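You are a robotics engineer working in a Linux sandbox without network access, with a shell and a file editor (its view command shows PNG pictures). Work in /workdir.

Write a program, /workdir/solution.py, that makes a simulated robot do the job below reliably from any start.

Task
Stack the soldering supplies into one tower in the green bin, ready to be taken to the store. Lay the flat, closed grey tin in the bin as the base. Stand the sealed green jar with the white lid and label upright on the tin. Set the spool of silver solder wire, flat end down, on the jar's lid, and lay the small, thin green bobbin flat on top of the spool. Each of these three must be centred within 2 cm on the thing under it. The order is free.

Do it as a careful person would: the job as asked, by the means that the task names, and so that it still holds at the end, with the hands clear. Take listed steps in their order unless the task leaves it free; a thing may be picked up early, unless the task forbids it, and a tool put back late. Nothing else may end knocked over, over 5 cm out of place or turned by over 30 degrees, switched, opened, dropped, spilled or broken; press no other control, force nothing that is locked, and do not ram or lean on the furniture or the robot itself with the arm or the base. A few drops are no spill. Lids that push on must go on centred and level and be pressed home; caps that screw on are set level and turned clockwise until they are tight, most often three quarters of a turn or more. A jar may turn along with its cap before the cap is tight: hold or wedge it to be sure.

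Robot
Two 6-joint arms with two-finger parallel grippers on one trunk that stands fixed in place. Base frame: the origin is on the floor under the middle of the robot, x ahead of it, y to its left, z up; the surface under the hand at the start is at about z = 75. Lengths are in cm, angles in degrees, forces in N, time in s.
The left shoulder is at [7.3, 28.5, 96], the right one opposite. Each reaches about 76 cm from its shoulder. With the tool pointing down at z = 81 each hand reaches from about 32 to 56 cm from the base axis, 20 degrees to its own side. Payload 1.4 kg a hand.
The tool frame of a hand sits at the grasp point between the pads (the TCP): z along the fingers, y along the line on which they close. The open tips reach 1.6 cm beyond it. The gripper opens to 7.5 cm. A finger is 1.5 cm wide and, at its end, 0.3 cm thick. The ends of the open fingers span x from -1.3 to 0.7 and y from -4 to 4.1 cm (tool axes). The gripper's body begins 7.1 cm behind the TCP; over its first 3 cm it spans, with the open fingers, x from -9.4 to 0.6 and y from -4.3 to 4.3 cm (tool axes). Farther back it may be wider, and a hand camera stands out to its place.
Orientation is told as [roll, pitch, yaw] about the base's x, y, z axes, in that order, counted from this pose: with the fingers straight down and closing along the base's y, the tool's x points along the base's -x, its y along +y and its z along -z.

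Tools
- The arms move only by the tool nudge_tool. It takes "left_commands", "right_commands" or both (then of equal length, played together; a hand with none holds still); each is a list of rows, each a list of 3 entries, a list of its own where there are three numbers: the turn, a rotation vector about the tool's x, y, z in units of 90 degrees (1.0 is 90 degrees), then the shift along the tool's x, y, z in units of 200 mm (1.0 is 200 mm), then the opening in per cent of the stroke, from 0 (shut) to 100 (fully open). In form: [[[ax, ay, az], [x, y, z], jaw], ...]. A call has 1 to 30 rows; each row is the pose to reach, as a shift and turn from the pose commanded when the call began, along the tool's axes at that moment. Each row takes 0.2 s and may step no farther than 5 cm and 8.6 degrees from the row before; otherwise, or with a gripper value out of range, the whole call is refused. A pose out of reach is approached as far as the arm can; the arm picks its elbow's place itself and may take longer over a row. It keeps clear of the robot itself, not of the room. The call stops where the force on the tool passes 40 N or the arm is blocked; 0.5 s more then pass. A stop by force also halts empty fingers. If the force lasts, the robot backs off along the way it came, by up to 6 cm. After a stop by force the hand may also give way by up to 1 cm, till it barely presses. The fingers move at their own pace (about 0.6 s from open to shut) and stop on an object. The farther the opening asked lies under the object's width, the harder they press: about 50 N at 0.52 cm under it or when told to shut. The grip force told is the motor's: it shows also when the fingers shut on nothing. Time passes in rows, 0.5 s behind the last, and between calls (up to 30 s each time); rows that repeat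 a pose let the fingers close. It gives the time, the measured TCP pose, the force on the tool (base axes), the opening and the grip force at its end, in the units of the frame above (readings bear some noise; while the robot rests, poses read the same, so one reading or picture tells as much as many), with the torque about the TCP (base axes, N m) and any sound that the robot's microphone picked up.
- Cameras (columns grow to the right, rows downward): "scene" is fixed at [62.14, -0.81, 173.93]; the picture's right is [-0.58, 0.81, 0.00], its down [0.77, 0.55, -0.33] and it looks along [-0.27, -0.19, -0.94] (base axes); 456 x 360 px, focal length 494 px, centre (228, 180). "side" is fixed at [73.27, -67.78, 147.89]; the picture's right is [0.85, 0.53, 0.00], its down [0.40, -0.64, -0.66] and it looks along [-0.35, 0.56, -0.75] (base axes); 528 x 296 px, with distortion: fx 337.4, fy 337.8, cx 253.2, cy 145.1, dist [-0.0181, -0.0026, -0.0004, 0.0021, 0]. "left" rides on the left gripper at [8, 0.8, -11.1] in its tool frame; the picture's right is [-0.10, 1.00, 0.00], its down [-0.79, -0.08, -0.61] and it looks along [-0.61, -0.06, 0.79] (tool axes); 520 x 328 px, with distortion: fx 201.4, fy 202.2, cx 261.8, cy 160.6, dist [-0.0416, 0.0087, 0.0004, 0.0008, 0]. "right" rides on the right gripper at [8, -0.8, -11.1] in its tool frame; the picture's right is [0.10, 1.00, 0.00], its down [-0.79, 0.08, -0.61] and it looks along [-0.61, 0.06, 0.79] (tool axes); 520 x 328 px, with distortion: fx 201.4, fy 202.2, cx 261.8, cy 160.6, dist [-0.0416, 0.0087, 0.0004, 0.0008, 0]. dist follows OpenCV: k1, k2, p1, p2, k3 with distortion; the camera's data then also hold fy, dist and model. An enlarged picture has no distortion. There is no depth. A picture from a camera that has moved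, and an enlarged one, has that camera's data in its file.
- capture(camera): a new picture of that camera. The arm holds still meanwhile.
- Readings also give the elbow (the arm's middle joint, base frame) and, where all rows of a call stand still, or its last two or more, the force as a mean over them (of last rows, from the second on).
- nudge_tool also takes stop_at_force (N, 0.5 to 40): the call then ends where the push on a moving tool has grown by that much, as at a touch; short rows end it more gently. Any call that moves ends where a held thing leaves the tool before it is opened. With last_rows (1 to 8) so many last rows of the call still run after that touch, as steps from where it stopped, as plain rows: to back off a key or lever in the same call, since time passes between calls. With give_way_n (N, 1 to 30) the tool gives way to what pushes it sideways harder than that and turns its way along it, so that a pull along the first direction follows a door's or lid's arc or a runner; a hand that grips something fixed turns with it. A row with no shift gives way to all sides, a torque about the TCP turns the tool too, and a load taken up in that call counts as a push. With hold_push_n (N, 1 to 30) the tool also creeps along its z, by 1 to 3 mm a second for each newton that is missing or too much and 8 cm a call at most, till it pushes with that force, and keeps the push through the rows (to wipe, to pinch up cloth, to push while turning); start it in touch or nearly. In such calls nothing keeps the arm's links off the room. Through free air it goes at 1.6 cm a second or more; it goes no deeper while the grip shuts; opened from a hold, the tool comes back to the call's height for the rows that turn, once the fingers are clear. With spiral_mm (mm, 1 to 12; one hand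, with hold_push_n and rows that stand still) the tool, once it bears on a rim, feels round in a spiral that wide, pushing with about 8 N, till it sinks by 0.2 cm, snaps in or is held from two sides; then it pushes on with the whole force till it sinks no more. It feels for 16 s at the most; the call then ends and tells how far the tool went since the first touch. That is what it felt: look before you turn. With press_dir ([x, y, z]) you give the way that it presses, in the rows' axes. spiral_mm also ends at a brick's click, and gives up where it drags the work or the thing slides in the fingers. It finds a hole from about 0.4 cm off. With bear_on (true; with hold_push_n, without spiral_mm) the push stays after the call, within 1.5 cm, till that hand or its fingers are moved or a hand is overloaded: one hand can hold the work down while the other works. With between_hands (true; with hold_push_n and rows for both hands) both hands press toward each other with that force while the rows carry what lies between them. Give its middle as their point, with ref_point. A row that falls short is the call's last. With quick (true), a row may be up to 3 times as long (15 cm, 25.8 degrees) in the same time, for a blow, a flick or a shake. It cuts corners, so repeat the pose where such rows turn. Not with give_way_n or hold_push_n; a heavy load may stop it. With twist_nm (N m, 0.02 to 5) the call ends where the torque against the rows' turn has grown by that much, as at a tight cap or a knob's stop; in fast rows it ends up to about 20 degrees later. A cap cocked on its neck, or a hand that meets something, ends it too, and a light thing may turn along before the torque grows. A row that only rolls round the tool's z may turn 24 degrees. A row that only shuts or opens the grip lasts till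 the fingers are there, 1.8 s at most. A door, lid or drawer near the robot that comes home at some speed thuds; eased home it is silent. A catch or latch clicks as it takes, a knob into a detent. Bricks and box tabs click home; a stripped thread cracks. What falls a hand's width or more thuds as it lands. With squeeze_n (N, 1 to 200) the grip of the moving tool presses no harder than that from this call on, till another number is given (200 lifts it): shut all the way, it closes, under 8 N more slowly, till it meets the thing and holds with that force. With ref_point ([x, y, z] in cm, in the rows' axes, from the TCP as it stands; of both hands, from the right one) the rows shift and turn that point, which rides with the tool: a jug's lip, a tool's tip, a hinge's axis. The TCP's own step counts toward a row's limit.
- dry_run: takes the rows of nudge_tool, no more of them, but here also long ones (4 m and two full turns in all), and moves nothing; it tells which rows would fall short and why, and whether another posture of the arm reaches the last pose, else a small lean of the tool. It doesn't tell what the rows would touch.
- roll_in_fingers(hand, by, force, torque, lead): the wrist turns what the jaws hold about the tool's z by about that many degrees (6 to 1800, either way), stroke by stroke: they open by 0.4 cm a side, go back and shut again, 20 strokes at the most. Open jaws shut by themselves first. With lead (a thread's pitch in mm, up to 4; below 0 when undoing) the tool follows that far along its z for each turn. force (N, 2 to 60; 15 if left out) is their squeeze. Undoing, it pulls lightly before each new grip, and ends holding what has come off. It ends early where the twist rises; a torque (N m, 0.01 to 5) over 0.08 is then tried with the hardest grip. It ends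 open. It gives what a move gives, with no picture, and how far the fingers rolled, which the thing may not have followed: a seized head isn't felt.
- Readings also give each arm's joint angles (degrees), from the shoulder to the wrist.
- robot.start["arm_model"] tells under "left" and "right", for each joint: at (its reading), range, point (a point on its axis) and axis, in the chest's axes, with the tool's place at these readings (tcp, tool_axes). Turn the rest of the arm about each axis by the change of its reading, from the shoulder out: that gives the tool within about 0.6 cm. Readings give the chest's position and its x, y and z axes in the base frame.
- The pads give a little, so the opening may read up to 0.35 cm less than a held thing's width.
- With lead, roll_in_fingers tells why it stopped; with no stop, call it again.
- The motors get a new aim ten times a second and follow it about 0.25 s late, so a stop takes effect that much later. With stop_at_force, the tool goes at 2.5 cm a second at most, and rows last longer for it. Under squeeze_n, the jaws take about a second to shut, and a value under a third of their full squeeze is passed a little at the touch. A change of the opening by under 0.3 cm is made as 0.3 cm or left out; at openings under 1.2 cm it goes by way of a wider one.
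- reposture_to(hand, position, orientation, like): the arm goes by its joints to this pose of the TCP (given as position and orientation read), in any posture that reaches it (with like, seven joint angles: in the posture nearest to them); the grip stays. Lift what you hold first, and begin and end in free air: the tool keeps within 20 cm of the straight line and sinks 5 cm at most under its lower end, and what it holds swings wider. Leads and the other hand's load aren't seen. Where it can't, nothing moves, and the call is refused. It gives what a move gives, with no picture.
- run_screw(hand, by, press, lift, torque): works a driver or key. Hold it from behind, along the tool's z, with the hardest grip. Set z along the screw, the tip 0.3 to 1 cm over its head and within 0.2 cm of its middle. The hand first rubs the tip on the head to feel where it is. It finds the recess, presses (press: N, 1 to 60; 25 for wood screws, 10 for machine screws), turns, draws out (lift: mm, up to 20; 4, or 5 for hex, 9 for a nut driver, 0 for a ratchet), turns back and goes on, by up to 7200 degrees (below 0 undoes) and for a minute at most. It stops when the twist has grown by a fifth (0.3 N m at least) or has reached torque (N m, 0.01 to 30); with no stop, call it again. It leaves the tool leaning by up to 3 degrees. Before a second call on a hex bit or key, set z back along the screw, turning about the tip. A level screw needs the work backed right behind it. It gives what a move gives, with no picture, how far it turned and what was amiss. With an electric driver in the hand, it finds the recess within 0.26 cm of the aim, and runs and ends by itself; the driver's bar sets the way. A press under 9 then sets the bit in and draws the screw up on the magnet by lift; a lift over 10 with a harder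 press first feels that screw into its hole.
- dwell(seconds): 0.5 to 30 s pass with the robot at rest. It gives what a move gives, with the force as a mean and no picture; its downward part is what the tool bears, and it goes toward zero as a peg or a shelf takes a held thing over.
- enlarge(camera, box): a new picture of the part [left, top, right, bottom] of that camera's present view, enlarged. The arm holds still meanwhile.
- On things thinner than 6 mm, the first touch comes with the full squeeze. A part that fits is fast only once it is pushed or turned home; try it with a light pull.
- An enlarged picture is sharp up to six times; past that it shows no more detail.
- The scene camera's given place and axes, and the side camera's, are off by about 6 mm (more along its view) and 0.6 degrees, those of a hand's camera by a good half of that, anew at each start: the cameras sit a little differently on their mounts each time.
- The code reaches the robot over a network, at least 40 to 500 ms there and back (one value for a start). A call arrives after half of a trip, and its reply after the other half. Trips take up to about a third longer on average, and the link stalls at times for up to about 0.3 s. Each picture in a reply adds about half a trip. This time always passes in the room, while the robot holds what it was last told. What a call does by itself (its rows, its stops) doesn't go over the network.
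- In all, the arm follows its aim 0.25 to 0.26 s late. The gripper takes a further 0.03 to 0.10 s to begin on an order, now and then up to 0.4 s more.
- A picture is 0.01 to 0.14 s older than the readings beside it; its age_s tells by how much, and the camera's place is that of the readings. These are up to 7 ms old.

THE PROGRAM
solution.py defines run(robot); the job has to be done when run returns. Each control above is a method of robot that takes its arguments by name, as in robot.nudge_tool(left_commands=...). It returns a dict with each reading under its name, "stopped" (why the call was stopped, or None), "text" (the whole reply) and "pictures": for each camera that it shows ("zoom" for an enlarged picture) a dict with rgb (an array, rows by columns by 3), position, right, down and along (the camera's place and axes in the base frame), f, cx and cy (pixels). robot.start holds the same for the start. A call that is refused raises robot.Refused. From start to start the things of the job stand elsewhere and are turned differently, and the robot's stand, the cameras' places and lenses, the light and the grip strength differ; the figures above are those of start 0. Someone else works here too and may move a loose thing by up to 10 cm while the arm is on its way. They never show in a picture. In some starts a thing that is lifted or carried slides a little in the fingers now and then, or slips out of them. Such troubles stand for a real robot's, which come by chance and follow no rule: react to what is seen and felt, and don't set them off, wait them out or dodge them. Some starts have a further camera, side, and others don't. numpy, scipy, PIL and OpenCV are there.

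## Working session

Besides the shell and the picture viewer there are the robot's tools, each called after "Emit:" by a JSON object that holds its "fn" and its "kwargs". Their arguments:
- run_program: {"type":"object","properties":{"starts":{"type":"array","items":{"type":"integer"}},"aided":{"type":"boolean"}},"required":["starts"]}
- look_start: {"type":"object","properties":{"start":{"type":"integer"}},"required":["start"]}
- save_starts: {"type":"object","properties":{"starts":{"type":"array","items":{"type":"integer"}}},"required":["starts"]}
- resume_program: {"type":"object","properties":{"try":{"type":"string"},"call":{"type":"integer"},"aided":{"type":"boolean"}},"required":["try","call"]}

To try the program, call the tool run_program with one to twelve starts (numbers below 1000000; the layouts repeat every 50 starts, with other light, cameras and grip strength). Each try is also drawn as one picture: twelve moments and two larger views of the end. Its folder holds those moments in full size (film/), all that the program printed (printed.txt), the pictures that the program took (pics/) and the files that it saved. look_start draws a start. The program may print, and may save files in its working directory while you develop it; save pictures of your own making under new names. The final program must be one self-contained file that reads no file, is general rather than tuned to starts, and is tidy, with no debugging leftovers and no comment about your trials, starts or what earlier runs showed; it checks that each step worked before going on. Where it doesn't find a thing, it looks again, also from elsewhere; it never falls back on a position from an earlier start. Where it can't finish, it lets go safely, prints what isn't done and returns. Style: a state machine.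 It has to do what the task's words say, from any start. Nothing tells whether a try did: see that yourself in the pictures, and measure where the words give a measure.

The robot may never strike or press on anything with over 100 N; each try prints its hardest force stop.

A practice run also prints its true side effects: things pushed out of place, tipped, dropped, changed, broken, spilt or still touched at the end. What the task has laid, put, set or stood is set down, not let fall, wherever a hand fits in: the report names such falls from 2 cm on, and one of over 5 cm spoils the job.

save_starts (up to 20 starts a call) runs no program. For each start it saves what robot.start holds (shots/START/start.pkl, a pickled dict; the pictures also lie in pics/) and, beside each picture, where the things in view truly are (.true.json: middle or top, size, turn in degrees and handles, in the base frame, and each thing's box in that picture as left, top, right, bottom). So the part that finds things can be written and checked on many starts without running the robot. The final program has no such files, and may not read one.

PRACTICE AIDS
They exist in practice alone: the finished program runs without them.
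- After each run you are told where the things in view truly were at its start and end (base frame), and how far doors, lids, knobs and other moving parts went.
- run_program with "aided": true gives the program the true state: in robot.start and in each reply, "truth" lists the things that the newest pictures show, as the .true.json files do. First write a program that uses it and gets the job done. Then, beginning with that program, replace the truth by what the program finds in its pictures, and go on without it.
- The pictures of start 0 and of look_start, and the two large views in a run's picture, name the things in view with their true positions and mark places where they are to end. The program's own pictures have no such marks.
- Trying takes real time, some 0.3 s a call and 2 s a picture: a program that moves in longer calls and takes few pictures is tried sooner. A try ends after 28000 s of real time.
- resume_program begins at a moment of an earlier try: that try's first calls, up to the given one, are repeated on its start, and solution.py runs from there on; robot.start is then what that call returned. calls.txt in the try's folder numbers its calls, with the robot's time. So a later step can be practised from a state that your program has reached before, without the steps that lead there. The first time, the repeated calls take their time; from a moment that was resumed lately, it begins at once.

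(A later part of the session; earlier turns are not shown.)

```bash
cd /workdir && cat src/h_job.py src/g_bench.py
```

```text
# ---------------------------------------------------------------------------
# The job, as a state machine
# ---------------------------------------------------------------------------

OFF_CENTRE, OFF_CENTRE_LADEN = 1.5, 1.8  # a thing farther off the middle of the one under it is set down again
FIXED_CAMERA_DOUBT = (0.7, 0.6)
SWEEP = [(45, 25), (62, 20), (32, 12), (50, -5), (42, 42), (60, 40)]  # places to look at, y toward a hand's own side
MOST_ATTEMPTS, WINDING_UP = 50, 10  # moves and mishaps allowed for the job, and then for leaving it in order


class State(enum.Enum):
    SURVEY = enum.auto()
    CHOOSE = enum.auto()
    APPROACH = enum.auto()
    GRASP = enum.auto()
    CARRY = enum.auto()
    SET_DOWN = enum.auto()
    RAKE = enum.auto()
    SLIDE = enum.auto()
    CHECK = enum.auto()
    INSPECT = enum.auto()
    RECOVER = enum.auto()
    FINISH = enum.auto()


class Job:
    """Each state is the method of its name, which returns the next state."""

    def __init__(self, robot):
        self.robot = robot
        self.hands = [Hand(robot, "left"), Hand(robot, "right")]
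        self.bench = Bench(self.hands)
        self.fixed_cameras = [name for name in ("scene", "side") if name in robot.start["pictures"]]
        self.tints = {}
        self.move, self.level = None, 0
        self.bin_way = np.zeros(3)  # how far the robot has slid the bin
        self.attempts, self.mishaps_of_move = 0, 0

    def run(self):
        state = State.SURVEY
        while state is not State.FINISH and self.attempts < MOST_ATTEMPTS + WINDING_UP:
            try:
                state = getattr(self, state.name.lower())()
            except (Trouble, self.robot.Refused) as trouble:
                print(f"{state.name}: {trouble}")
                self.attempts += 1
                self.mishaps_of_move += 1
                state = State.RECOVER
        self.finish()

    # -- what is known --------------------------------------------------------

    @property
    def things(self):
        return self.bench.things

    def missing(self):
        return [shape for shape in [BIN, *TOWER] if shape not in self.things]

    def height(self):
        """How many things stand properly in the tower."""
        for level, shape in enumerate(TOWER):
            if shape not in self.things or not self.bench.in_bin(self.things[shape].place):
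                return level
            place = self.things[shape].place
            off = np.hypot(*(place - self.things[TOWER[level - 1]].place)[:2]) if level else 0.0
            if abs(place[2] - tower_z(level)) > 0.2 or off > (OFF_CENTRE_LADEN if self.bench.over(shape) else OFF_CENTRE):
                return level
        return len(TOWER)

    def strayed(self, move, way, turn):
        """Whether a move's thing is no longer where the move was planned for."""
        pose = self.things[move.shape].pose
        turned = move.shape in (TIN, BIN) and abs(move.shape.turn_to(pose, move.origin)) > turn
        return turned or gap_between(pose, move.origin)[0] > way or self.height() != self.level

    # -- looking --------------------------------------------------------------

    def blank_arms(self, view, hands):
        corners = unit(grid([-1, 0, 1], [-1, 0, 1], [-1, 0, 1]))
        for hand in hands:
            for centre, radius in zip(*hand.spheres()):
                if radius > 0.6 and local(view.pose, centre)[2] > radius:
                    view.blank(centre + radius * corners, 1)

    def look_from_above(self):
        """Looks with the fixed cameras, which only overrule a hand's camera where a thing has clearly moved."""
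        exact = {shape: body for shape, body in self.things.items() if body.doubt < 0.4}
        views = [View(self.robot.capture(camera=camera)["pictures"][camera]) for camera in self.fixed_cameras]
        for view in views:
            self.blank_arms(view, self.hands)
        self.bench.find_furniture(views)
        confirmed = []
        for view in views:
            seen, _ = self.bench.observe(view, FIXED_CAMERA_DOUBT, view.eye, [BIN, TRAY, *TOWER])
            confirmed += [shape for shape, body in seen.items() if body.confirmed]
        for shape, body in exact.items():
            if gap_between(body.pose, self.things[shape].pose)[0] < 2.0:
                self.things[shape] = body
        return confirmed

    def look(self, hand, seek=()):
        """Takes a picture with a hand's camera, and learns from it where the hand, its load and the things are."""
        view = hand.view(self.tints.get(hand))
        self.tints[hand] = view.tint
        held = [hand.examine_load(view)] if hand.load else []
        for body in held:
            body.pose = hand.pose @ hand.grip
        view.pose = hand.pose @ view.pose
        self.blank_arms(view, [other for other in self.hands if other is not hand])
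        seen, twist = self.bench.observe(view, hand.doubt, hand.pose[:3, 3], seek, held)
        if any(body.confirmed for body in seen.values()):
            hand.correct(twist)
        return [shape for shape, body in seen.items() if body.confirmed]

    def look_over(self, hand, place):
        """Looks from high up at the bench round a place."""
        bearing, distance = hand.bearing(place), np.hypot(*(place - hand.base)[:2])
        over = hand.base + np.clip(distance - 5, 27, 47) * heading(bearing) - 8 * UP
        self.use(hand)
        self.go(hand, self.bench.vantage(hand, spots_at(over, bearing, 8 + 20 * ramp(distance, 45, 70)), 4))
        return self.look(hand, [BIN, TRAY, *TOWER])

    def look_for(self, hand, shape):
        """Makes sure of a thing from where the hand is, else from above; what is not to be seen is forgotten."""
        if shape not in self.look(hand, [shape]) and shape not in self.look_over(hand, self.things[shape].place):
            del self.things[shape]
            raise Trouble(f"the {shape.name} is not where it was expected")

    # -- moving ---------------------------------------------------------------

    def go(self, hand, spot):
        route = self.bench.route(hand, spot)
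        if route is None:
            hand.bad_spots.append(spot)
            raise Trouble(f"no clear way for the {hand.name} hand")
        hand.follow(route, 2.0 if hand.load else 3.0)

    def park(self, hand):
        if not hand.parked:
            self.go(hand, spots_at([26, 50 * hand.side, 95], 35 * hand.side, 5))
            hand.parked = True

    def use(self, hand):
        for other in self.hands:
            if other is not hand:
                self.park(other)

    def lower(self, hand, spot, heights):
        """Comes down over a spot in stages, each of which makes up for what the last fell short."""
        for height in heights:
            hand.go_on(displaced(spot, height * UP), 0.9)

    def let_go(self, hand, shape):
        hand.load = None
        hand.set_jaws(opening_for(shape))
        hand.shift((lift_over(shape, BENCH_Z) + 0.5) * UP)

    # -- states ---------------------------------------------------------------

    def survey(self):
        """Finds the bin and the things, and each hand's errors against them."""
        for hand in sorted(self.hands, key=lambda hand: -hand.side * hand.pose[1, 3]):
            self.park(hand)
        self.look_from_above()
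        for hand in self.hands:
            if hand.checked_at is None:
                places = [body.place for shape, body in self.things.items() if shape is not TRAY]
                self.look_over(hand, np.mean(places or [[50, 0, BENCH_Z]], axis=0))
        for hand, (x, y) in itertools.product(self.hands[::-1], SWEEP):
            if self.missing() or hand.checked_at is None or hand.mount is None:
                self.look_over(hand, np.array([x, y * hand.side, BENCH_Z]))
        return State.CHOOSE

    def choose(self):
        """Plans the next move."""
        if BIN in self.missing():
            return State.FINISH
        self.attempts += 1
        self.move, self.level, self.mishaps_of_move = None, self.height(), 0
        if self.attempts < MOST_ATTEMPTS and self.level < len(TOWER) and TOWER[self.level] in self.things:
            home = self.things[BIN].place - self.bin_way
            self.move = self.bench.prepare_site(self.level, home) or self.bench.next_move(self.level)
        if not self.move and np.linalg.norm(self.bin_way) > BIN_PLAY:
            self.move = cheapest(self.bench.slide(short * unit(self.bin_way) - self.bin_way) for short in (0, 1, 2.2))
        if not self.move:
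            return State.INSPECT
        print(f"{self.move.hand.name} hand, {self.move.shape.name}: {self.move.purpose.value}")
        return State.APPROACH

    def approach(self):
        """Brings the hand over the thing and checks that it is still there."""
        move, hand = self.move, self.move.hand
        self.use(hand)
        hand.jaw = opening_for(move.shape)
        self.go(hand, self.bench.vantage(hand, move.take, lift_over(move.shape, move.origin[2, 3]) + 3))
        self.look_for(hand, move.shape)
        if self.strayed(move, 0.8, 6):
            return State.CHOOSE
        return {Purpose.RAKE: State.RAKE, Purpose.SLIDE: State.SLIDE}.get(move.purpose, State.GRASP)

    def reach(self, lift):
        """Comes down to the move's first spot with one more look on the way; False if the thing has moved."""
        move, hand = self.move, self.move.hand

        def spot():
            pose = self.things[move.shape].pose
            if move.shape not in (TIN, BIN):
                pose = upright(pose[:3, 3], yaw_of(move.origin))
            return spot_of(pose @ inverse(move.origin) @ tool_pose(move.take))

        self.go(hand, displaced(spot(), (lift + 1.0) * UP))
        self.lower(hand, spot(), [lift - 0.3])
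        if move.shape not in self.look(hand, [move.shape]):
            raise Trouble(f"the {move.shape.name} is not under the hand")
        if self.strayed(move, 1.4, 10):
            return False
        if move.purpose is Purpose.RAKE:
            hand.set_jaws(0.0)
        self.lower(hand, spot(), [lift - 0.7, 0.6, 0.0])
        return True

    def grasp(self):
        """Takes the thing and lifts it."""
        hand, shape = self.move.hand, self.move.shape
        lift = lift_over(shape, self.move.origin[2, 3])
        if not self.reach(lift):
            return State.CHOOSE
        hand.set_jaws(0.0)
        if abs(hand.opening - shape.width + 0.1) > 0.5:
            raise Trouble(f"the jaws shut to {hand.opening:.1f} cm, which is not the {shape.name}'s width")
        pose = self.things.pop(shape).pose
        yaw = yaw_of(pose) + (wrap(spot_of(hand.pose)[3] - yaw_of(pose), 180) if shape is TIN else 0)
        hand.load, hand.grip = shape, inverse(hand.pose) @ upright(pose[:3, 3], yaw)
        hand.grip[1, 3] = 0.0
        hand.shift((max(lift if self.bench.in_bin(pose[:3, 3]) else 0, 2.5) + 0.5) * UP)
        return State.CARRY

    def leaving_spot(self):
        """Where to leave the load, by the latest news of the tower."""
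        move = self.move
        if move.purpose is Purpose.STACK:
            targets = self.bench.targets(TOWER.index(move.shape))[0]
            move.target = min(targets, key=lambda pose: np.dot(gap_between(pose, move.target), [1, 0.1]), default=move.target)
        spot = self.bench.leaving_spot(move)
        if spot is None:
            raise Trouble(f"no room to set the {move.shape.name} down")
        return spot

    def carry(self):
        """Brings the load over its target."""
        move, hand = self.move, self.move.hand
        self.go(hand, self.bench.vantage(hand, self.leaving_spot(), 4.5 + move.shape.tip))
        self.look(hand)
        return State.SET_DOWN

    def set_down(self):
        """Lowers the load till it is borne, and lets go."""
        move, hand, shape = self.move, self.move.hand, self.move.shape
        lift = lift_over(TIN, move.target[2, 3])
        self.go(hand, displaced(self.leaving_spot(), (lift + 0.5) * UP))
        self.lower(hand, self.leaving_spot(), [lift - 1.0])
        self.look(hand)
        spot = self.leaving_spot()
        self.lower(hand, spot, [lift - 1.4, 1.5, 0.3] if lift > 3 else [0.9, 0.3])
        above = hand.bear_down(spot)
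        if abs(above) > 0.9:
            raise Trouble(f"the {shape.name} came to rest {above:+.1f} cm from the height expected")
        pose = hand.pose @ hand.grip
        self.things[shape] = Body(shape, upright([*pose[:2, 3], move.target[2, 3]], yaw_of(pose)), 0.4)
        self.let_go(hand, shape)
        return State.CHECK

    def rake(self):
        """Pushes the tin with the shut fingers."""
        move, hand = self.move, self.move.hand
        if not self.reach(lift_over(TIN, BENCH_Z)):
            return State.CHOOSE
        way = (move.leave - move.take)[:3]
        hand.go_on(displaced(spot_of(hand.pose), way + 0.6 * unit(way)), 0.6)
        self.things[TIN] = Body(TIN, move.target, 1.5)
        hand.shift(4 * UP)
        return State.CHECK

    def slide(self):
        """Slides the bin, with whatever is in it, by its wall."""
        move, hand = self.move, self.move.hand
        if not self.reach(lift_over(BIN, BENCH_Z)):
            return State.CHOOSE
        hand.set_jaws(0.0)
        if not 0.15 < hand.opening < BIN.width + 0.5:
            raise Trouble("the jaws did not shut on the bin's wall")
        start, way = spot_of(hand.pose), (move.leave - move.take)[:3]
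        try:
            for shift in (1.5 * unit(way), 0.7 * way, way):
                hand.go_on(displaced(start, shift), 0.4)
        finally:
            done = (hand.pose[:3, 3] - start[:3]) * [1, 1, 0]
            self.bin_way += done
            self.bench.things = self.bench.after(BIN, shifted(self.things[BIN].pose, done)).things
            self.things[BIN].doubt = 0.8
        self.let_go(hand, BIN)
        return State.CHECK

    def check(self):
        """Backs off and sees where the thing has come to lie."""
        move, hand = self.move, self.move.hand
        hand.jaw = STROKE
        spot = spots_at(move.leave[:3], move.leave[3], min(move.leave[4], 30), 0.7 * move.leave[5])
        self.go(hand, self.bench.vantage(hand, spot, lift_over(move.shape, move.target[2, 3]) + 4))
        self.look_for(hand, move.shape)
        return State.CHOOSE

    def inspect(self):
        """With both hands clear, looks whether the tower is still as it was left."""
        for hand in self.hands:
            self.park(hand)
        top = TOWER[self.level - 1]
        if top not in self.look_from_above() and self.level:
            place = self.things[top].place
            hand = min(self.hands, key=lambda hand: np.linalg.norm(place - hand.base))
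            self.go(hand, self.bench.vantage(hand, spots_at(place, hand.bearing(place), 20), top.height + 7))
            self.look_for(hand, top)
        return State.FINISH if self.height() == self.level else State.CHOOSE

    def recover(self):
        """Gets the hands clear after a mishap; a load that is still held goes on, or else onto the bench."""
        readings = self.robot.dwell(seconds=1.5)
        for hand in (hand for hand in self.hands if not hand.parked):
            hand.take_readings(readings)
            if not hand.holding:
                hand.load = None
                hand.set_jaws(min(hand.opening + 2, STROKE))
            hand.follow(self.bench.way_out(hand), 1.0)
            if not hand.load:
                hand.set_jaws(STROKE)
            self.look(hand, [shape for shape in TOWER if shape is not hand.load])
            if hand.load:
                if self.mishaps_of_move > 1 or self.attempts >= MOST_ATTEMPTS:
                    self.move = self.bench.put_away(self.move) or self.move
                return State.CARRY
        return State.SURVEY

    def finish(self):
        """Leaves the hands empty and clear, and tells what is not done."""
        for hand in self.hands:
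            if hand.holding:
                with contextlib.suppress(Trouble, self.robot.Refused):
                    hand.play([shifted(hand.aim, (BENCH_Z - hand.aim[2, 3]) * UP)], 0.4, stop_at_force=8)
            with contextlib.suppress(Trouble, self.robot.Refused):
                if hand.load:
                    self.let_go(hand, hand.load)
                self.park(hand)
        for shape in self.missing():
            print(f"Not found: the {shape.name}.")
        for shape in TOWER[self.height():]:
            print(f"Not done: the {shape.name} is not in its place in the tower.")
        if np.linalg.norm(self.bin_way) > BIN_PLAY:
            print("Not done: the bin is not back in its place.")
        if self.height() == len(TOWER):
            print("The tower stands in the bin.")


def run(robot):
    Job(robot).run()


# ---------------------------------------------------------------------------
# Keeping track of the things
# ---------------------------------------------------------------------------

SEARCH_AREA = np.array([[15.0, -55.0], [88.0, 70.0]])
STRAY = 12.0  # how far from its known place a thing is looked for at once


def front_edge_votes(view, xs):
    """How much of a line at each x looks like the bench's front edge, where its warm white meets the floor's grey."""
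    points = grid(xs, np.arange(-60, 60), [BENCH_Z]).reshape(len(xs), -1, 3)
    usable, warmth = 1.0, 0.0
    for side in (-1, 1):
        pixels = view.project(points + [0.6 * side, 0, 0])
        usable = usable * view.sample(view.clear * view.features["pale"], pixels)
        warmth = warmth + side * np.log(view.sample(view.rgb, pixels) + 0.05) @ [1, 0, -1]
    return np.convolve(((usable > 0.9) * ramp(warmth, 0.02, 0.07)).sum(1), np.ones(3) / 3, "same")


class Bench(Layout):
    """The layout as far as the pictures have shown it."""

    edge_xs = np.arange(12.0, 36, 0.25)

    def __init__(self, hands):
        super().__init__(hands, Furniture(PLATFORM_FRONT), {})
        self.edge_votes = np.zeros(len(self.edge_xs))

    def find_furniture(self, views):
        """Places the bench by its front edge in the fixed cameras' pictures, and marks in them what the shelf hides."""
        self.edge_votes += sum(front_edge_votes(view, self.edge_xs) for view in views)
        if self.edge_votes.max() > np.median(self.edge_votes) + 8:
            self.furniture = Furniture(self.edge_xs[self.edge_votes.argmax()])
            shelf = self.furniture.front + np.array([SHELF_SETBACK, BENCH_DEPTH])
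            for view, y in itertools.product(views, range(-80, 80, 10)):
                view.blank(grid(shelf, [y, y + 10], SHELF_HEIGHTS), 1)

    def rest_height(self, shape, place):
        """The height at which a thing seen at about this place must be standing."""
        heights = [BENCH_Z + (BIN.floor if shape in TOWER and self.in_bin(place) else 0.0)]
        heights += [self.things[s].place[2] + s.height for s in self.under(place + UP) if s is not shape]
        return max(heights) if shape in TOWER else BENCH_Z

    def search(self, view, shape, doubt, others):
        """The most convincing sight of a shape round its known place, on the bench or on the tower; or None."""
        known = self.things.get(shape)
        found = view.candidates(shape, BENCH_Z, *(known.place[:2] + [[-STRAY], [STRAY]] if known else SEARCH_AREA), 3)
        for below in self.without(shape, BIN, TRAY).things.values():
            if shape in TOWER and self.in_bin(below.place):
                found += view.candidates(shape, below.place[2] + below.shape.height, *below.place[:2] + [[-3], [3]], 1)
        best, least = None, 0.33
        for score, pose in found:
            body = view.fit(shape, pose, doubt, others, 1.6 * shape.search[0])
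            merit = body.match * view.colour_match(body) * np.sqrt(score) * ramp(body.shown, 0.1, 0.6)
            taken = any(other.shape is not shape and other.shape in TOWER and shape in TOWER and other.match > 0.6
                        and body.place[2] < other.place[2] + other.shape.height - 0.7
                        and other.hides(view.eye, view.eye + 3 * (body.middle - view.eye)[None])[0] for other in others)
            if body.match > 0.62 and merit > least and not taken:
                best, least = body, merit
        return best

    def sight(self, view, camera_doubt, pivot, seek, extra):
        """The things as this picture shows them: each looked for where it is known to be, then round about."""
        shift, turn = camera_doubt
        seen = {}
        for shape, known in self.things.items():
            off = np.hypot(shift, np.radians(turn) * np.linalg.norm(known.place - pivot))
            aside = np.hypot(off, known.doubt)
            doubt = (aside, aside, off, turn, turn, turn + 30 * known.doubt / shape.radius)
            seen[shape] = view.fit(shape, known.pose, doubt, [*self.things.values(), *extra], min(1.3 * aside, 1.5))
        for shape in [BIN, TRAY, *TOWER]:
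            body = seen.get(shape)
            if body and self.over(shape):
                body.match *= body.match > 0.8  # the little that shows of a covered thing is easily mistaken
                continue
            if (body and body.match > 0.72) or not (shape in seek or (body and body.shown > 0.4)):
                continue
            others = [b if b.match > 0.6 else self.things[s] for s, b in seen.items()] + list(extra)
            found = self.search(view, shape, (0.5, 0.5, max(shift, 0.3 * turn), turn, turn, 8), others)
            if found and (not body or found.match > body.match + 0.08):
                seen[shape] = found
        return seen

    def observe(self, view, camera_doubt, pivot, seek=(), riding=()):
        """Brings the known places up to date from a picture; `riding` are bodies that move with the camera.

        Returns how each thing looked, and the twist about the pivot by which the camera's pose was off.
        """
        shift, turn = camera_doubt
        total = np.zeros(6)
        twist = view.rough_turn(self.things.values(), pivot, 2.2 * turn) if turn > 1.5 else total
        for _ in range(3):
            total = total + twist
            for rider in [view, *riding]:
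                rider.pose = nudged(twist, pivot) @ rider.pose
            seen = self.sight(view, (shift, min(turn, 1.5)), pivot, seek, riding)
            bodies = sorted((b for b in seen.values() if b.confirmed), key=lambda b: (b.shape is not BIN, b.place[2]))
            twist, changes, doubts = self.reconcile(bodies, camera_doubt, pivot, total)
            if (abs(twist / TWIST_UNITS) < [0.7, 0.7, 0.7, 1.2, 1.2, 1.2]).all():
                break
        for body, change, doubt in zip(bodies, changes, doubts):
            shape, pose = body.shape, twisted(body.pose, change)
            yaw = wrap(yaw_of(pose), shape.period or 360)
            pose = upright([*pose[:2, 3], self.rest_height(shape, pose[:3, 3])], yaw)
            if shape is BIN and BIN in self.things:
                self.things = self.after(BIN, pose).things
            self.things[shape] = Body(shape, pose, doubt)
        return seen, total + twist

    def reconcile(self, bodies, camera_doubt, pivot, camera_moved):
        """Shares out the differences between seen and known poses among the camera and the things.

        All things stand upright at known heights; one that seems far from its place is taken to have moved.
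        """
        count = len(bodies)
        expected, spread = np.zeros((count + 1, 6)), np.zeros((count + 1, 6))
        expected[0], spread[0] = -camera_moved, np.repeat(camera_doubt, 3) * TWIST_UNITS
        links = np.zeros((count, 6, count + 1, 6))
        for i, body in enumerate(bodies, 1):
            shape, place = body.shape, body.place
            known = self.things.get(shape) or Body(shape, body.pose, 10.0)
            expected[i] = [*(known.place - place)[:2], self.rest_height(shape, place) - place[2],
                           *np.cross(body.pose[:3, 2], UP)[:2], np.radians(shape.turn_to(body.pose, known.pose))]
            spread[i] = [known.doubt, known.doubt, 0.05, 0.005, 0.005, known.doubt / shape.radius]
            links[i - 1, :, i], links[i - 1, :, 0] = np.eye(6), -np.eye(6)
            links[i - 1, :3, 0, 3:] = np.cross(np.eye(3), place - pivot)
        links = links.reshape(count, 6, -1) if count else []
        variance, belief = spread ** 2, np.ones(count)
        for _ in range(5):
            weight, pull = np.diag(1 / variance.ravel()), (expected / variance).ravel()
            for body, link, share in zip(bodies, links, belief):
                weight += share * link.T @ body.weight @ link
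                pull += share * link.T @ body.pull
            covariance = np.linalg.inv(weight)
            solution = (covariance @ pull).reshape(-1, 6)
            misses = [link @ solution.ravel() for link in links]
            belief = [1 / (1 + miss @ body.weight @ miss / 8) for body, miss in zip(bodies, misses)]
            variance[1:] = spread[1:] ** 2 + (solution - expected)[1:] ** 2 * [0.5, 0.5, 0, 0, 0, 0.5]
        doubts = np.sqrt(np.diag(covariance).reshape(-1, 6)[1:, :2].mean(1))
        return solution[0], solution[1:], np.clip(doubts + 0.05, 0.15, 1.2)
```

```bash
cd /workdir && cat src/e_plan.py
```

```text
# ---------------------------------------------------------------------------
# Planning
# ---------------------------------------------------------------------------

SHELF_SETBACK, SHELF_HEIGHTS, BENCH_DEPTH, PLATFORM_FRONT = 40.3, (101.8, 105.3), 68.0, 15.5
LEANS = np.array([-10, 0, 8, 15, 20, 25, 30, 34, 38, 41, 44, 47, 50])
BIN_PLAY = 3.6  # the bin may stay this far from where it stood
RAKE_RUN_UP = 1.3  # the fingertips come down this far beside an edge that they are to push
EASY, EXTRA_MOVE = 7.0, 3.0  # costs: of a move that needs no second thought, and of making one move more
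SPOT_WEIGHTS = np.array([1, 1, 1, 0.15, 0.3, 0.3])


class Furniture:
    """The shelf over the back of the bench, the wall behind it, and the robot's own platform and mast."""

    def __init__(self, front):
        self.front = front
        self.solids = [Box([front + SHELF_SETBACK, -150, SHELF_HEIGHTS[0]], [200, 150, SHELF_HEIGHTS[1]]),
                       Box([front + SHELF_SETBACK + 7, -150, SHELF_HEIGHTS[1]], [200, 150, 120]),
                       Box([front + BENCH_DEPTH, -150, 0], [200, 150, 150]),
                       Box([-9, -44.5, 78], [PLATFORM_FRONT, 44.5, 86.5]), Box([-10, -5, 80], [1, 5, 170])]


class Purpose(enum.Enum):
    STACK = "set it on the tower"
    RELAY = "put it down at a better place"
    RAKE = "push it to where it can be gripped"
    SLIDE = "slide it along the bench"


@dataclasses.dataclass
class Move:
    """A hand takes a thing, which lies at `origin`, at one spot and leaves it, at `target`, at another."""

    cost: float
    purpose: Purpose
    hand: object
    shape: Shape
    take: np.ndarray
    leave: np.ndarray
    origin: np.ndarray
    target: np.ndarray


def cheapest(moves):
    return min((move for move in moves if move and np.isfinite(move.cost)), key=lambda move: move.cost, default=None)


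def displaced(spots, shift):
    return spots + np.concatenate([shift, np.zeros_like(shift)], -1)


def opening_for(shape):
    return min(STROKE, shape.width + 2.2)


def tower_z(level):
    return BENCH_Z + BIN.floor + sum(shape.height for shape in TOWER[:level])


def lift_over(shape, foot_z):
    """How far a hand must rise from a thing to be clear of it, and to bring it over the bin's rim."""
    over_rim = BENCH_Z + BIN.height + 1.5 - foot_z if foot_z > BENCH_Z + 0.2 else 0.0
    return max(shape.height - shape.tip + 1.0, over_rim)


def gap_to(body, centres, radii):
    """Least distance from each row of spheres to a body (no more than 6 cm is told)."""
    offsets = centres - body.place
    near = (offsets[..., 2] - radii < body.shape.height + 8.5) & (
        np.hypot(offsets[..., 0], offsets[..., 1]) - radii < body.shape.radius + 6)
    points = offsets[near] @ body.pose[:3, :3]
    gaps = np.full(near.shape, 20.0)
    gaps[near] = np.min([solid.distance(points) for solid in body.shape.solids], axis=0)
    return np.minimum((gaps - radii).min(-1), 6.0)


def grip_spots(hand, shape, poses, turns=np.arange(-105, 106, 15)):
    """Spots at which a thing can be gripped (its poses x ways to hold it x yaws), and a cost for each way."""
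    places = poses[:, :3, 3]
    if shape is TIN:
        ways, yaws = grid(LEANS, [0, 1.5, 3.0]), yaw_of(poses)[:, None] + [0, 180]
    else:
        ways, yaws = grid(LEANS, [0]), hand.bearing(places)[:, None] + np.asarray(turns)
    lean, offset = ways[:, 0, None], ways[:, 1, None]
    ahead = offset + (0.3 if shape.tip > 1 else 0.1 + 0.85 * np.sin(np.radians(lean)))
    tcp = places[:, None, None] - ahead[..., None] * heading(yaws[:, None])
    tcp = tcp + (shape.tip + tip_depth(lean))[..., None] * UP
    return spots_at(tcp, yaws[:, None], lean), (offset / 2) ** 2


def pushed(body, contacts, shifts):
    """Where a flat thing gets to when it is pushed at each contact by each shift: steps x pushes poses."""
    yaw, arm = np.full(len(contacts), yaw_of(body.pose)), local(body.pose, contacts)
    track = []
    for part in np.arange(1, 5) / 4:
        lever = arm[:, :1] * heading(yaw) + arm[:, 1:2] * heading(yaw + 90)
        yaw = yaw + np.degrees(np.cross(lever, shifts / 4)[:, 2] / (body.shape.radius ** 2 + dot(arm, arm)))
        lever = arm[:, :1] * heading(yaw) + arm[:, 1:2] * heading(yaw + 90)
        track.append(upright(contacts + part * shifts - lever, yaw))
    return np.array(track)


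class Layout:
    """The bench as it is, or as it would be, and what the hands can do in it."""

    def __init__(self, hands, furniture, things):
        self.hands, self.furniture, self.things = hands, furniture, things

    def without(self, *shapes):
        return Layout(self.hands, self.furniture, {s: b for s, b in self.things.items() if s not in shapes})

    def after(self, shape, target):
        """The layout once a thing has gone to a target, with all that is in it."""
        motion = target @ inverse(self.things[shape].pose)
        changed = {s: Body(s, motion @ b.pose, b.doubt) for s, b in self.things.items()
                   if s is shape or (shape is BIN and self.in_bin(b.place))}
        return Layout(self.hands, self.furniture, self.things | changed)

    def in_bin(self, place):
        return BIN in self.things and (abs(local(self.things[BIN].pose, place)[:2]) < BIN.inner).all()

    def under(self, place):
        """The things that bear one standing at a place."""
        return [s for s, b in self.things.items() if s in TOWER and b.place[2] + s.height < place[2] + 0.5
                and gap_to(b, np.array([[*place[:2], b.middle[2]]]), 0.0) < 0.5]

    def over(self, shape):
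        """The things that stand on one, the topmost first."""
        above = [s for s, b in self.things.items() if s in TOWER and shape in self.under(b.place)]
        return sorted(above, key=lambda s: -self.things[s].place[2])

    def room_round(self, shape, poses):
        """Distance from a thing at each pose to the nearest other thing."""
        centres = carry(poses, shape.spheres[:, :3])
        gaps = [gap_to(body, centres, shape.spheres[:, 3]) for body in self.without(shape).things.values()]
        return np.min([np.full(centres.shape[:-2], 6.0)] + gaps, axis=0)

    def slack(self, hand, spots, opening, touching=()):
        """What each spot has to spare (cm) in reach and in distance from everything about."""
        poses = tool_pose(spots)
        slack = 1.5 * Posture(hand.base, poses).spare
        within = slack > -1
        if not within.any():
            return slack
        centres, radii = Posture(hand.base, poses[within]).spheres(hand.side, opening)
        rest = slice(2 * len(FINGER_SPHERES), None)
        radii[rest] += 0.4
        gaps = [slack[within], 2 * (centres[:, rest, 2] - radii[rest] - BENCH_Z).min(1)]
        gaps += [(solid.distance(centres[:, rest]) - radii[rest]).min(1) - 0.3 for solid in self.furniture.solids]
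        for shape, body in self.things.items():
            part = rest if shape in touching else slice(None)
            gaps.append(gap_to(body, centres[:, part], radii[part]) + (0.6 if shape in touching else -0.15))
        slack[within] = np.min(gaps, axis=0)
        return slack

    def strain(self, hand, spots, shifts, opening, touching=()):
        """The cost of using each spot at all the given shifts from it; endless where one is not possible."""
        slack = np.full(len(spots), 9.0)
        for shift in shifts:
            alive = slack > 0
            slack[alive] = np.minimum(slack[alive], self.slack(hand, displaced(spots, shift)[alive], opening, touching))
        roll = Posture(hand.base, tool_pose(spots)).roll
        cost = ((spots[:, 4] - 20) / 22) ** 2 + (roll / 65) ** 2 + 1.5 * np.maximum(2.0 - slack, 0) ** 2
        for spot in hand.bad_spots:
            cost += 5 * np.exp(-((wrap(spots - spot) * SPOT_WEIGHTS) ** 2).sum(1) / 25)
        return np.where(slack > 0, cost + (0.4 if hand.parked else 0.0), np.inf)

    # -- taking and leaving ---------------------------------------------------

    def grip_strain(self, hand, shape, spots, place):
        lift = lift_over(shape, place[2])
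        shifts = [part * lift * UP for part in ((0, 1, 0.5) if lift > 3 else (0, 1))]
        return self.without(shape).strain(hand, spots, shifts, opening_for(shape), self.under(place))

    def grips(self, hand, shape, poses, **options):
        """For each pose of a thing and each way to hold it: the best spot's cost, and that spot."""
        spots, cost = grip_spots(hand, shape, poses, **options)
        cost = cost + self.grip_strain(hand, shape, spots.reshape(-1, 6), poses[0, :3, 3]).reshape(spots.shape[:3])
        return cost.min(2), np.take_along_axis(spots, cost.argmin(2)[..., None, None], 2)[:, :, 0]

    def transfer(self, purpose, shape, targets, extra, **options):
        """The best way to take a thing from where it is to one of the targets, each of which has an extra cost."""
        moves, origin = [], self.things[shape].pose
        for hand in self.hands:
            take_cost, take = self.grips(hand, shape, origin[None])
            if np.isfinite(take_cost).any() and len(targets):
                leave_cost, leave = self.grips(hand, shape, targets, **options)
                cost = take_cost + leave_cost + extra[:, None]
                i, way = np.unravel_index(cost.argmin(), cost.shape)
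                moves.append(Move(cost[i, way], purpose, hand, shape, take[0, way], leave[i, way], origin, targets[i]))
        return cheapest(moves)

    def leaving_spot(self, move):
        """The spot that sets the load, as it now sits in the fingers, level on its target; or None."""
        hand, place = move.hand, move.target[:3, 3]
        if self.without(*self.under(place)).room_round(move.shape, move.target[None])[0] < 0:
            return None
        turn, tilt = grid([0, -5, 5] if move.shape is TIN else [0, -12, 12, -24, 24], np.arange(-21, 22, 1.5)).T
        spots = spots_at(np.zeros(3), move.leave[3] + turn, spot_of(inverse(hand.grip))[4] + tilt)
        spots[:, :3] = place - (tool_pose(spots) @ hand.grip)[:, :3, 3]
        for margin in (0.0, 0.7):
            cost = self.grip_strain(hand, move.shape, displaced(spots, margin * UP), place)
            cost += (tilt / 2.5) ** 2 + (turn / turn.max()) ** 2
            if np.isfinite(cost).any():
                return spots[cost.argmin()]
        return None

    # -- the tower's site -----------------------------------------------------

    def building_cost(self, places, level):
        """The cost of setting down everything from a level up, for a tower at each place."""
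        bare = self.without(*TOWER)
        total = np.zeros(len(places))
        for level in range(level, len(TOWER)):
            poses = upright(np.column_stack([places[:, :2], np.full(len(places), tower_z(level))]))
            costs = [bare.grips(hand, TOWER[level], poses, turns=[-30, 0, 30])[0] for hand in self.hands]
            total += np.min(costs, (0, 2))
        return total

    def targets(self, level):
        """Poses at which the thing of a level may be left, and what each costs for the rest of the tower."""
        if level:
            return upright([*self.things[TOWER[level - 1]].place[:2], tower_z(level)])[None], np.zeros(1)
        offsets, yaws = grid([-3.4, -1.7, 0], [-2.2, 0, 2.2], [BIN.floor]), np.arange(-60.0, 61, 10)
        poses = upright(offsets[:, None], yaws)
        corners = carry(poses, grid([-5, 5], [-2.75, 2.75], [0]))
        room = (BIN.inner - abs(corners[..., :2])).min((2, 3))
        later = self.building_cost(carry(self.things[BIN].pose, offsets), 1) + 0.08 * dot(offsets, offsets)
        cost = later[:, None] + 2.5 * np.maximum(1.8 - room, 0) ** 2
        usable = (room > 0.7) & np.isfinite(cost)
        return self.things[BIN].pose @ poses[usable], cost[usable]

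    def leaving_costs(self, level):
        """For each hand and each way to hold the thing of a level, the cost of building on from there."""
        targets, later = self.targets(level)
        if not len(targets):
            return np.full((len(self.hands), 1), np.inf)
        return np.array([(self.grips(hand, TOWER[level], targets)[0] + later[:, None]).min(0) for hand in self.hands])

    def stack(self, level):
        targets, later = self.targets(level)
        return self.transfer(Purpose.STACK, TOWER[level], targets, later - min(later, default=0))

    def site_cost(self, level):
        if level:
            return self.building_cost(self.things[TOWER[level - 1]].place[None], level)[0]
        return self.without(*TOWER).leaving_costs(0).min()

    def bin_shift(self, level, home):
        """Where to slide the bin so that the tower is within easy reach; None if it is well where it is."""
        best_cost, best = self.site_cost(level) - (12 if level else 7), None
        pose = self.things[BIN].pose
        for pull, aside in [(3.0, 0), (2.6, 1.5), (2.6, -1.5), *grid([6, 9, 12, 15], [0, 3, -3])]:
            shift = np.array([-pull, aside, 0.0])
            cost = 0.25 * np.linalg.norm(shift) + (5 if np.linalg.norm(pose[:3, 3] + shift - home) > BIN_PLAY else 0)
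            if cost < best_cost and pose[0, 3] - pull - 12 > self.furniture.front and self.without(*TOWER).slide(shift):
                cost += 1.5 * len(self.in_bins_way(shift)) + self.after(BIN, shifted(pose, shift)).site_cost(level)
                if cost < best_cost:
                    best_cost, best = cost, shift
        return best

    def in_bins_way(self, shift):
        track = np.array([shifted(self.things[BIN].pose, part * shift) for part in (0.25, 0.5, 0.75, 1)])
        centres = carry(track, BIN.spheres[:, :3])
        return [s for s in TOWER if s in self.things and not self.in_bin(self.things[s].place)
                and gap_to(self.things[s], centres, BIN.spheres[:, 3]).min() < 1.0]

    def slide(self, shift):
        """The best way to slide the bin by one of its long walls."""
        pose, opening = self.things[BIN].pose, opening_for(BIN)
        x, y, turn, lean = grid([-7.8, -6.5, -4, 0, 4, 6.5, 7.8], [-7.5, 7.5], [0, 180], np.arange(0, 61, 4)).T
        spots = spots_at(carry(pose, np.column_stack([x, y, BIN.tip + tip_depth(lean)])), yaw_of(pose) + turn, lean)
        target, lift, moves = shifted(pose, shift), lift_over(BIN, BENCH_Z) * UP, []
        for hand in self.hands:
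            cost = sum(self.after(BIN, shifted(pose, way)).strain(hand, spots, [way, way + lift], opening, [BIN])
                       for way in (0 * shift, shift / 2, shift))
            centres, radii = Posture(hand.base, tool_pose(spots)).spheres(hand.side, opening)
            cost[gap_to(self.things[BIN], centres, radii) < 0.5] = np.inf
            take = spots[cost.argmin()]
            moves.append(Move(cost.min(), Purpose.SLIDE, hand, BIN, take, displaced(take, shift), pose, target))
        return cheapest(moves)

    # -- moves that only prepare another --------------------------------------

    def free_places(self, shape, later=None):
        """Places on the bench, away from the bin and out of the way of a later move."""
        places = grid(np.arange(max(self.furniture.front + shape.radius + 3, 28), 58, 4), np.arange(-36, 37, 4), [BENCH_Z])
        for middle in [self.things[BIN].place] + ([later.origin[:3, 3], later.target[:3, 3]] if later else []):
            places = places[(abs(places - middle)[:, :2] > [shape.radius + 14, shape.radius + 11]).any(1)]
        if later:
            centres, radii = Posture(later.hand.base, tool_pose([later.take, later.leave])).spheres(later.hand.side, STROKE)
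            gaps = cdist(places + shape.height / 2 * UP, centres.reshape(-1, 3)) - np.tile(radii, 2)
            places = places[gaps.min(1) > shape.radius + 3.5]
        return places

    def put_away(self, move):
        """The move, changed so that the load goes onto the nearest free part of the bench; or None."""
        places = self.free_places(move.shape)
        poses = upright(places, move.hand.bearing(places))
        cost = np.linalg.norm(places - move.hand.pose[:3, 3], axis=1) + 3 * (6 - self.room_round(move.shape, poses)) ** 2
        for target in poses[np.argsort(cost)[:40]]:
            leave = spots_at(target[:3, 3], yaw_of(target), move.leave[4])
            other = dataclasses.replace(move, purpose=Purpose.RELAY, leave=leave, target=target)
            if self.leaving_spot(other) is not None:
                return other
        return None

    def relay(self, shape, later=None, onward=None):
        """The best way to put a thing on a free part of the bench; `onward` holds its leaving costs, if known."""
        here, site, places = self.things[shape].place, self.things[BIN].place, self.free_places(shape, later)
        if onward is None:
            onward = np.array([[0.3 * np.linalg.norm(site - hand.base)] for hand in self.hands])
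            onward -= onward.min()
        builder, onward = min(zip(self.hands, onward), key=lambda pair: pair[1].min())
        turns = [-50, -25, 0, 25, 50] if shape is TIN else [0]
        poses = upright(places[:, None], builder.bearing(places)[:, None] + turns).reshape(-1, 4, 4)
        room, places = self.room_round(shape, poses), poses[:, :3, 3]
        way, reach = np.linalg.norm(places - here, axis=1), np.hypot(*(places - builder.base).T[:2])
        cost = 0.06 * way + 0.3 * (6 - room) ** 2 + 0.3 * np.maximum(abs(reach - 48) - 10, 0)
        some = [i for i in np.argsort(cost) if room[i] > 2 and way[i] > 3][:40 * len(turns)]
        if not some:
            return None
        onward = (self.grips(builder, shape, poses[some], turns=[-30, 0, 30])[0] + onward).min(1)
        return self.transfer(Purpose.RELAY, shape, poses[some], cost[some] + onward, turns=[-40, 0, 40])

    def ease(self, shape, poses):
        """The most slack that any grip has on a thing at each pose, up to what is ample."""
        best = []
        for hand in self.hands:
            spots = grip_spots(hand, shape, poses)[0][:, 4::6]
            slack = self.without(shape).slack(hand, spots.reshape(-1, 6), opening_for(shape))
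            best.append(slack.reshape(len(poses), -1).max(1))
        return np.minimum(np.max(best, axis=0), 3.5)

    def rake(self):
        """The best way to push or hook the tin, with shut fingers, toward where it can be gripped."""
        tin = self.things[TIN]
        rim = np.vstack([grid([-3.8, -2, 0, 2, 3.8], [s * 2.75], [0], [s * 90], [-25, 0, 25], [2.5, 5, 8])
                         for s in (-1, 1)]
                        + [grid([s * 5], [-1.4, 1.4], [0], [90 - s * 90], [-25, 0, 25], [2.5, 5, 8]) for s in (-1, 1)])
        contacts, outward = carry(tin.pose, rim[:, :3]), yaw_of(tin.pose) + rim[:, 3]
        ways, lengths = -heading(outward + rim[:, 4]), rim[:, 5:]
        track = pushed(tin, contacts, ways * lengths)
        room, room_now = self.room_round(TIN, track).min(0), self.room_round(TIN, tin.pose[None])[0]
        slant = abs(wrap(yaw_of(track[-1]) - yaw_of(tin.pose)) - rim[:, 4])
        gain = self.ease(TIN, track[-1]) - self.ease(TIN, tin.pose[None])
        usable = (room > min(1.0, room_now)) & (slant < 36) & (gain > 0.7) & (track[-1, :, 0, 3] > self.furniture.front + 8)
        stances = np.vstack([grid([-30, 0, 30], [10, 25, 40], [0])]
                            + [grid(side * np.array([70, 90, 105]), [0], -side * np.array([40, 52, 60, 65]))
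                               for side in (-1, 1)])
        i, k = grid(np.flatnonzero(usable), range(len(stances))).astype(int).T
        shifts, moves = (ways * (lengths + RAKE_RUN_UP))[i], []
        for hand in self.hands if usable.any() else []:
            tips = (contacts - RAKE_RUN_UP * ways)[i] + 0.6 * UP
            spots = spots_at(tips, hand.bearing(tin.place) + stances[k, 0], stances[k, 1], stances[k, 2])
            spots[:, :3] -= FINGER_TIP[0, 1] * tool_pose(spots)[:, :3, 2]
            cost = self.strain(hand, spots, [0 * UP, 2.5 * UP, shifts / 2, shifts], 0.0, [TIN])
            cost += (0.25 * lengths[:, 0] + (slant / 25) ** 2 - 1.2 * gain)[i] + (spots[:, 5] / 55) ** 4
            n = cost.argmin()
            moves.append(Move(cost[n], Purpose.RAKE, hand, TIN, spots[n], displaced(spots[n], shifts[n]),
                              tin.pose, track[-1, i[n]]))
        return cheapest(moves)

    def prepare_site(self, level, home):
        """The next step in bringing the bin within reach, if that is needed."""
        shift = self.bin_shift(level, home)
        if shift is None:
            return None
        blockers = self.in_bins_way(shift)
        move = None if blockers else self.slide(shift)
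        if not move and not blockers:
            blockers = [s for s in TOWER[level:] if s in self.things and self.without(s).slide(shift)]
        return move or cheapest(self.relay(s, self.without(*TOWER).slide(shift)) for s in blockers)

    def fetch(self, level):
        """The best way to take the thing of a level: straight to the tower, or else to a better place first."""
        direct = self.stack(level)
        if direct and direct.cost < EASY:
            return direct
        onward = self.leaving_costs(level) - min(self.targets(level)[1], default=0) + EXTRA_MOVE
        return cheapest([direct, self.relay(TOWER[level], onward=onward)])

    def next_move(self, level):
        """What to do next toward setting down the thing of a level; None if nothing helps."""
        clutter = [s for below in TOWER[:level + 1] for s in self.over(below) if s in TOWER[level + 1:]]
        if clutter:
            return self.relay(clutter[0])
        best = self.fetch(level)
        if best and best.cost < EASY:
            return best
        helpers = [self.rake()] if TOWER[level] is TIN else []
        for other in (s for s in TOWER[level + 1:] if s in self.things):
            freed = self.without(other).fetch(level)
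            if freed and (not best or freed.cost + EXTRA_MOVE < best.cost):
                helpers.append(self.relay(other, freed))
        options = [best]
        for move in filter(None, helpers):
            then = self.after(move.shape, move.target).fetch(level)
            cost = EXTRA_MOVE + 0.3 * max(move.cost, 0) + 0.2 * move.shape.weight + (then.cost if then else 50)
            options.append(dataclasses.replace(move, cost=cost))
        return cheapest(options)

    # -- ways through the air -------------------------------------------------

    def flight_slack(self, hand, spots):
        """Slack at each spot with the load and the other arm counted in, and the height of the lowest part."""
        poses = tool_pose(spots)
        layout = self.without(hand.load)
        slack = layout.slack(hand, spots, hand.opening)
        centres, radii = Posture(hand.base, poses).spheres(hand.side, hand.opening)
        lowest = (centres[..., 2] - radii).min(1)
        if hand.load:
            load = carry(poses @ hand.grip, hand.load.spheres[:, :3])
            slack = np.minimum(slack, layout.room_round(hand.load, poses @ hand.grip))
            lowest = np.minimum(lowest, (load[..., 2] - hand.load.spheres[:, 3]).min(1))
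        other = next(h for h in self.hands if h is not hand)
        parts, sizes = other.spheres()
        big, bigger = radii > 1.35, sizes > 1.35
        apart = cdist(centres[:, big].reshape(-1, 3), parts[bigger]) - sizes[bigger]
        apart = (apart.min(1).reshape(len(spots), -1) - radii[big]).min(1) - 2.5
        return np.min([slack, apart, lowest - BENCH_Z], axis=0), lowest

    def route(self, hand, goal):
        """Spots that lead a hand to a goal, well clear of everything and, where it can be, above it; or None."""
        start = spot_of(hand.pose)
        nodes = [start, goal]
        for end in (start, goal):
            away = -heading(np.array([end[3], hand.bearing(end[:3])]))
            nodes += [displaced(end, lift * UP) for lift in (2, 4, 6, 9, 12, 15)]
            nodes += [displaced(end, lift * UP + back * way)
                      for lift, back, way in itertools.product([0, 3, 6, 9, 13], [5, 11], away)]
        random = np.random.default_rng(0)
        between = start + random.uniform(0, 1, (160, 1)) * (goal - start)
        between += random.normal(0, 1, between.shape) * [7, 7, 0, 20, 8, 0] - [3, 0, 0, 0, 0, 0]
        between[:, 2] = random.uniform(83, 97, len(between))
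        nodes = np.vstack([nodes, between])
        slack, _ = self.flight_slack(hand, nodes)
        start_slack, goal_slack = slack[:2]
        nodes = nodes[(slack > 0.3) | (np.arange(len(nodes)) < 2)][:110]
        length = cdist(nodes * SPOT_WEIGHTS, nodes * SPOT_WEIGHTS) + 1e-3

        def toll(slack, lowest):
            return 1 + 0.8 * np.maximum(3 - slack, 0) ** 2 + 0.5 * np.clip(BENCH_Z + 8 - lowest, 0, 3)

        def true_cost(i, j):
            spots = np.linspace(nodes[i], nodes[j], int(length[i, j] / 0.8) + 2)
            slack, lowest = self.flight_slack(hand, spots)
            from_start, from_goal = cdist(nodes[:2] * SPOT_WEIGHTS, spots * SPOT_WEIGHTS)
            least = np.minimum(start_slack + 0.15 * from_start, goal_slack + 0.15 * from_goal) - 0.5
            return np.inf if (slack < np.minimum(least, 0.3)).any() else 3 + length[i, j] * toll(slack, lowest).mean()

        node_toll = np.minimum(toll(*self.flight_slack(hand, nodes)), 4)
        cost = 3 + length * (0.8 + 0.25 * (node_toll[:, None] + node_toll))
        checked = np.zeros(cost.shape, bool)
        for _ in range(700):
            total, before = dijkstra(cost, indices=1, return_predecessors=True)
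            if not np.isfinite(total[0]):
                break
            path = [0]
            while path[-1] != 1:
                path.append(before[path[-1]])
            fresh = [(i, j) for i, j in zip(path, path[1:]) if not checked[i, j]]
            if not fresh:
                return nodes[path[1:]]
            for i, j in fresh:
                cost[i, j] = cost[j, i] = true_cost(i, j)
                checked[i, j] = checked[j, i] = True
            cost[~checked] *= 1.003
        return None

    def vantage(self, hand, spot, lift):
        """A spot about so far above another and, if need be, behind it, from which its hand can look there."""
        lift = max(lift, BENCH_Z + JAR.height + 2.0 - (spot[2] - tip_depth(spot[4])))
        more, back, lean = grid([-3, 0, 2, 4], [1, 4, 7, 10, 14, 18], [0, -8, -16, 8]).T
        places = spot[:3] + (lift + more[:, None]) * UP - back[:, None] * heading(hand.bearing(spot[:3]))
        spots = spots_at(places, spot[3], spot[4] + lean, spot[5])
        slack, lowest = self.flight_slack(hand, spots)
        cost = 0.3 * back + 0.3 * abs(more) + 0.15 * abs(lean) + np.maximum(3 - slack, 0) ** 2
        return spots[(cost + 1.2 * np.maximum(BENCH_Z + JAR.height + 1.5 - lowest, 0)).argmin()]

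    def way_out(self, hand):
        """A spot near a hand, mostly above it, at which it has more room."""
        spot = spot_of(hand.pose)
        lift, back = grid([-1.5, 0.1, 2, 4], [0, 3]).T
        spots = displaced(spot, lift[:, None] * UP - back[:, None] * heading(hand.bearing(spot[:3])))
        slack, lowest = self.flight_slack(hand, spots)
        return spots[(np.minimum(slack, 3) - 0.1 * abs(lift - 2) - 0.4 * back).argmax()]
```

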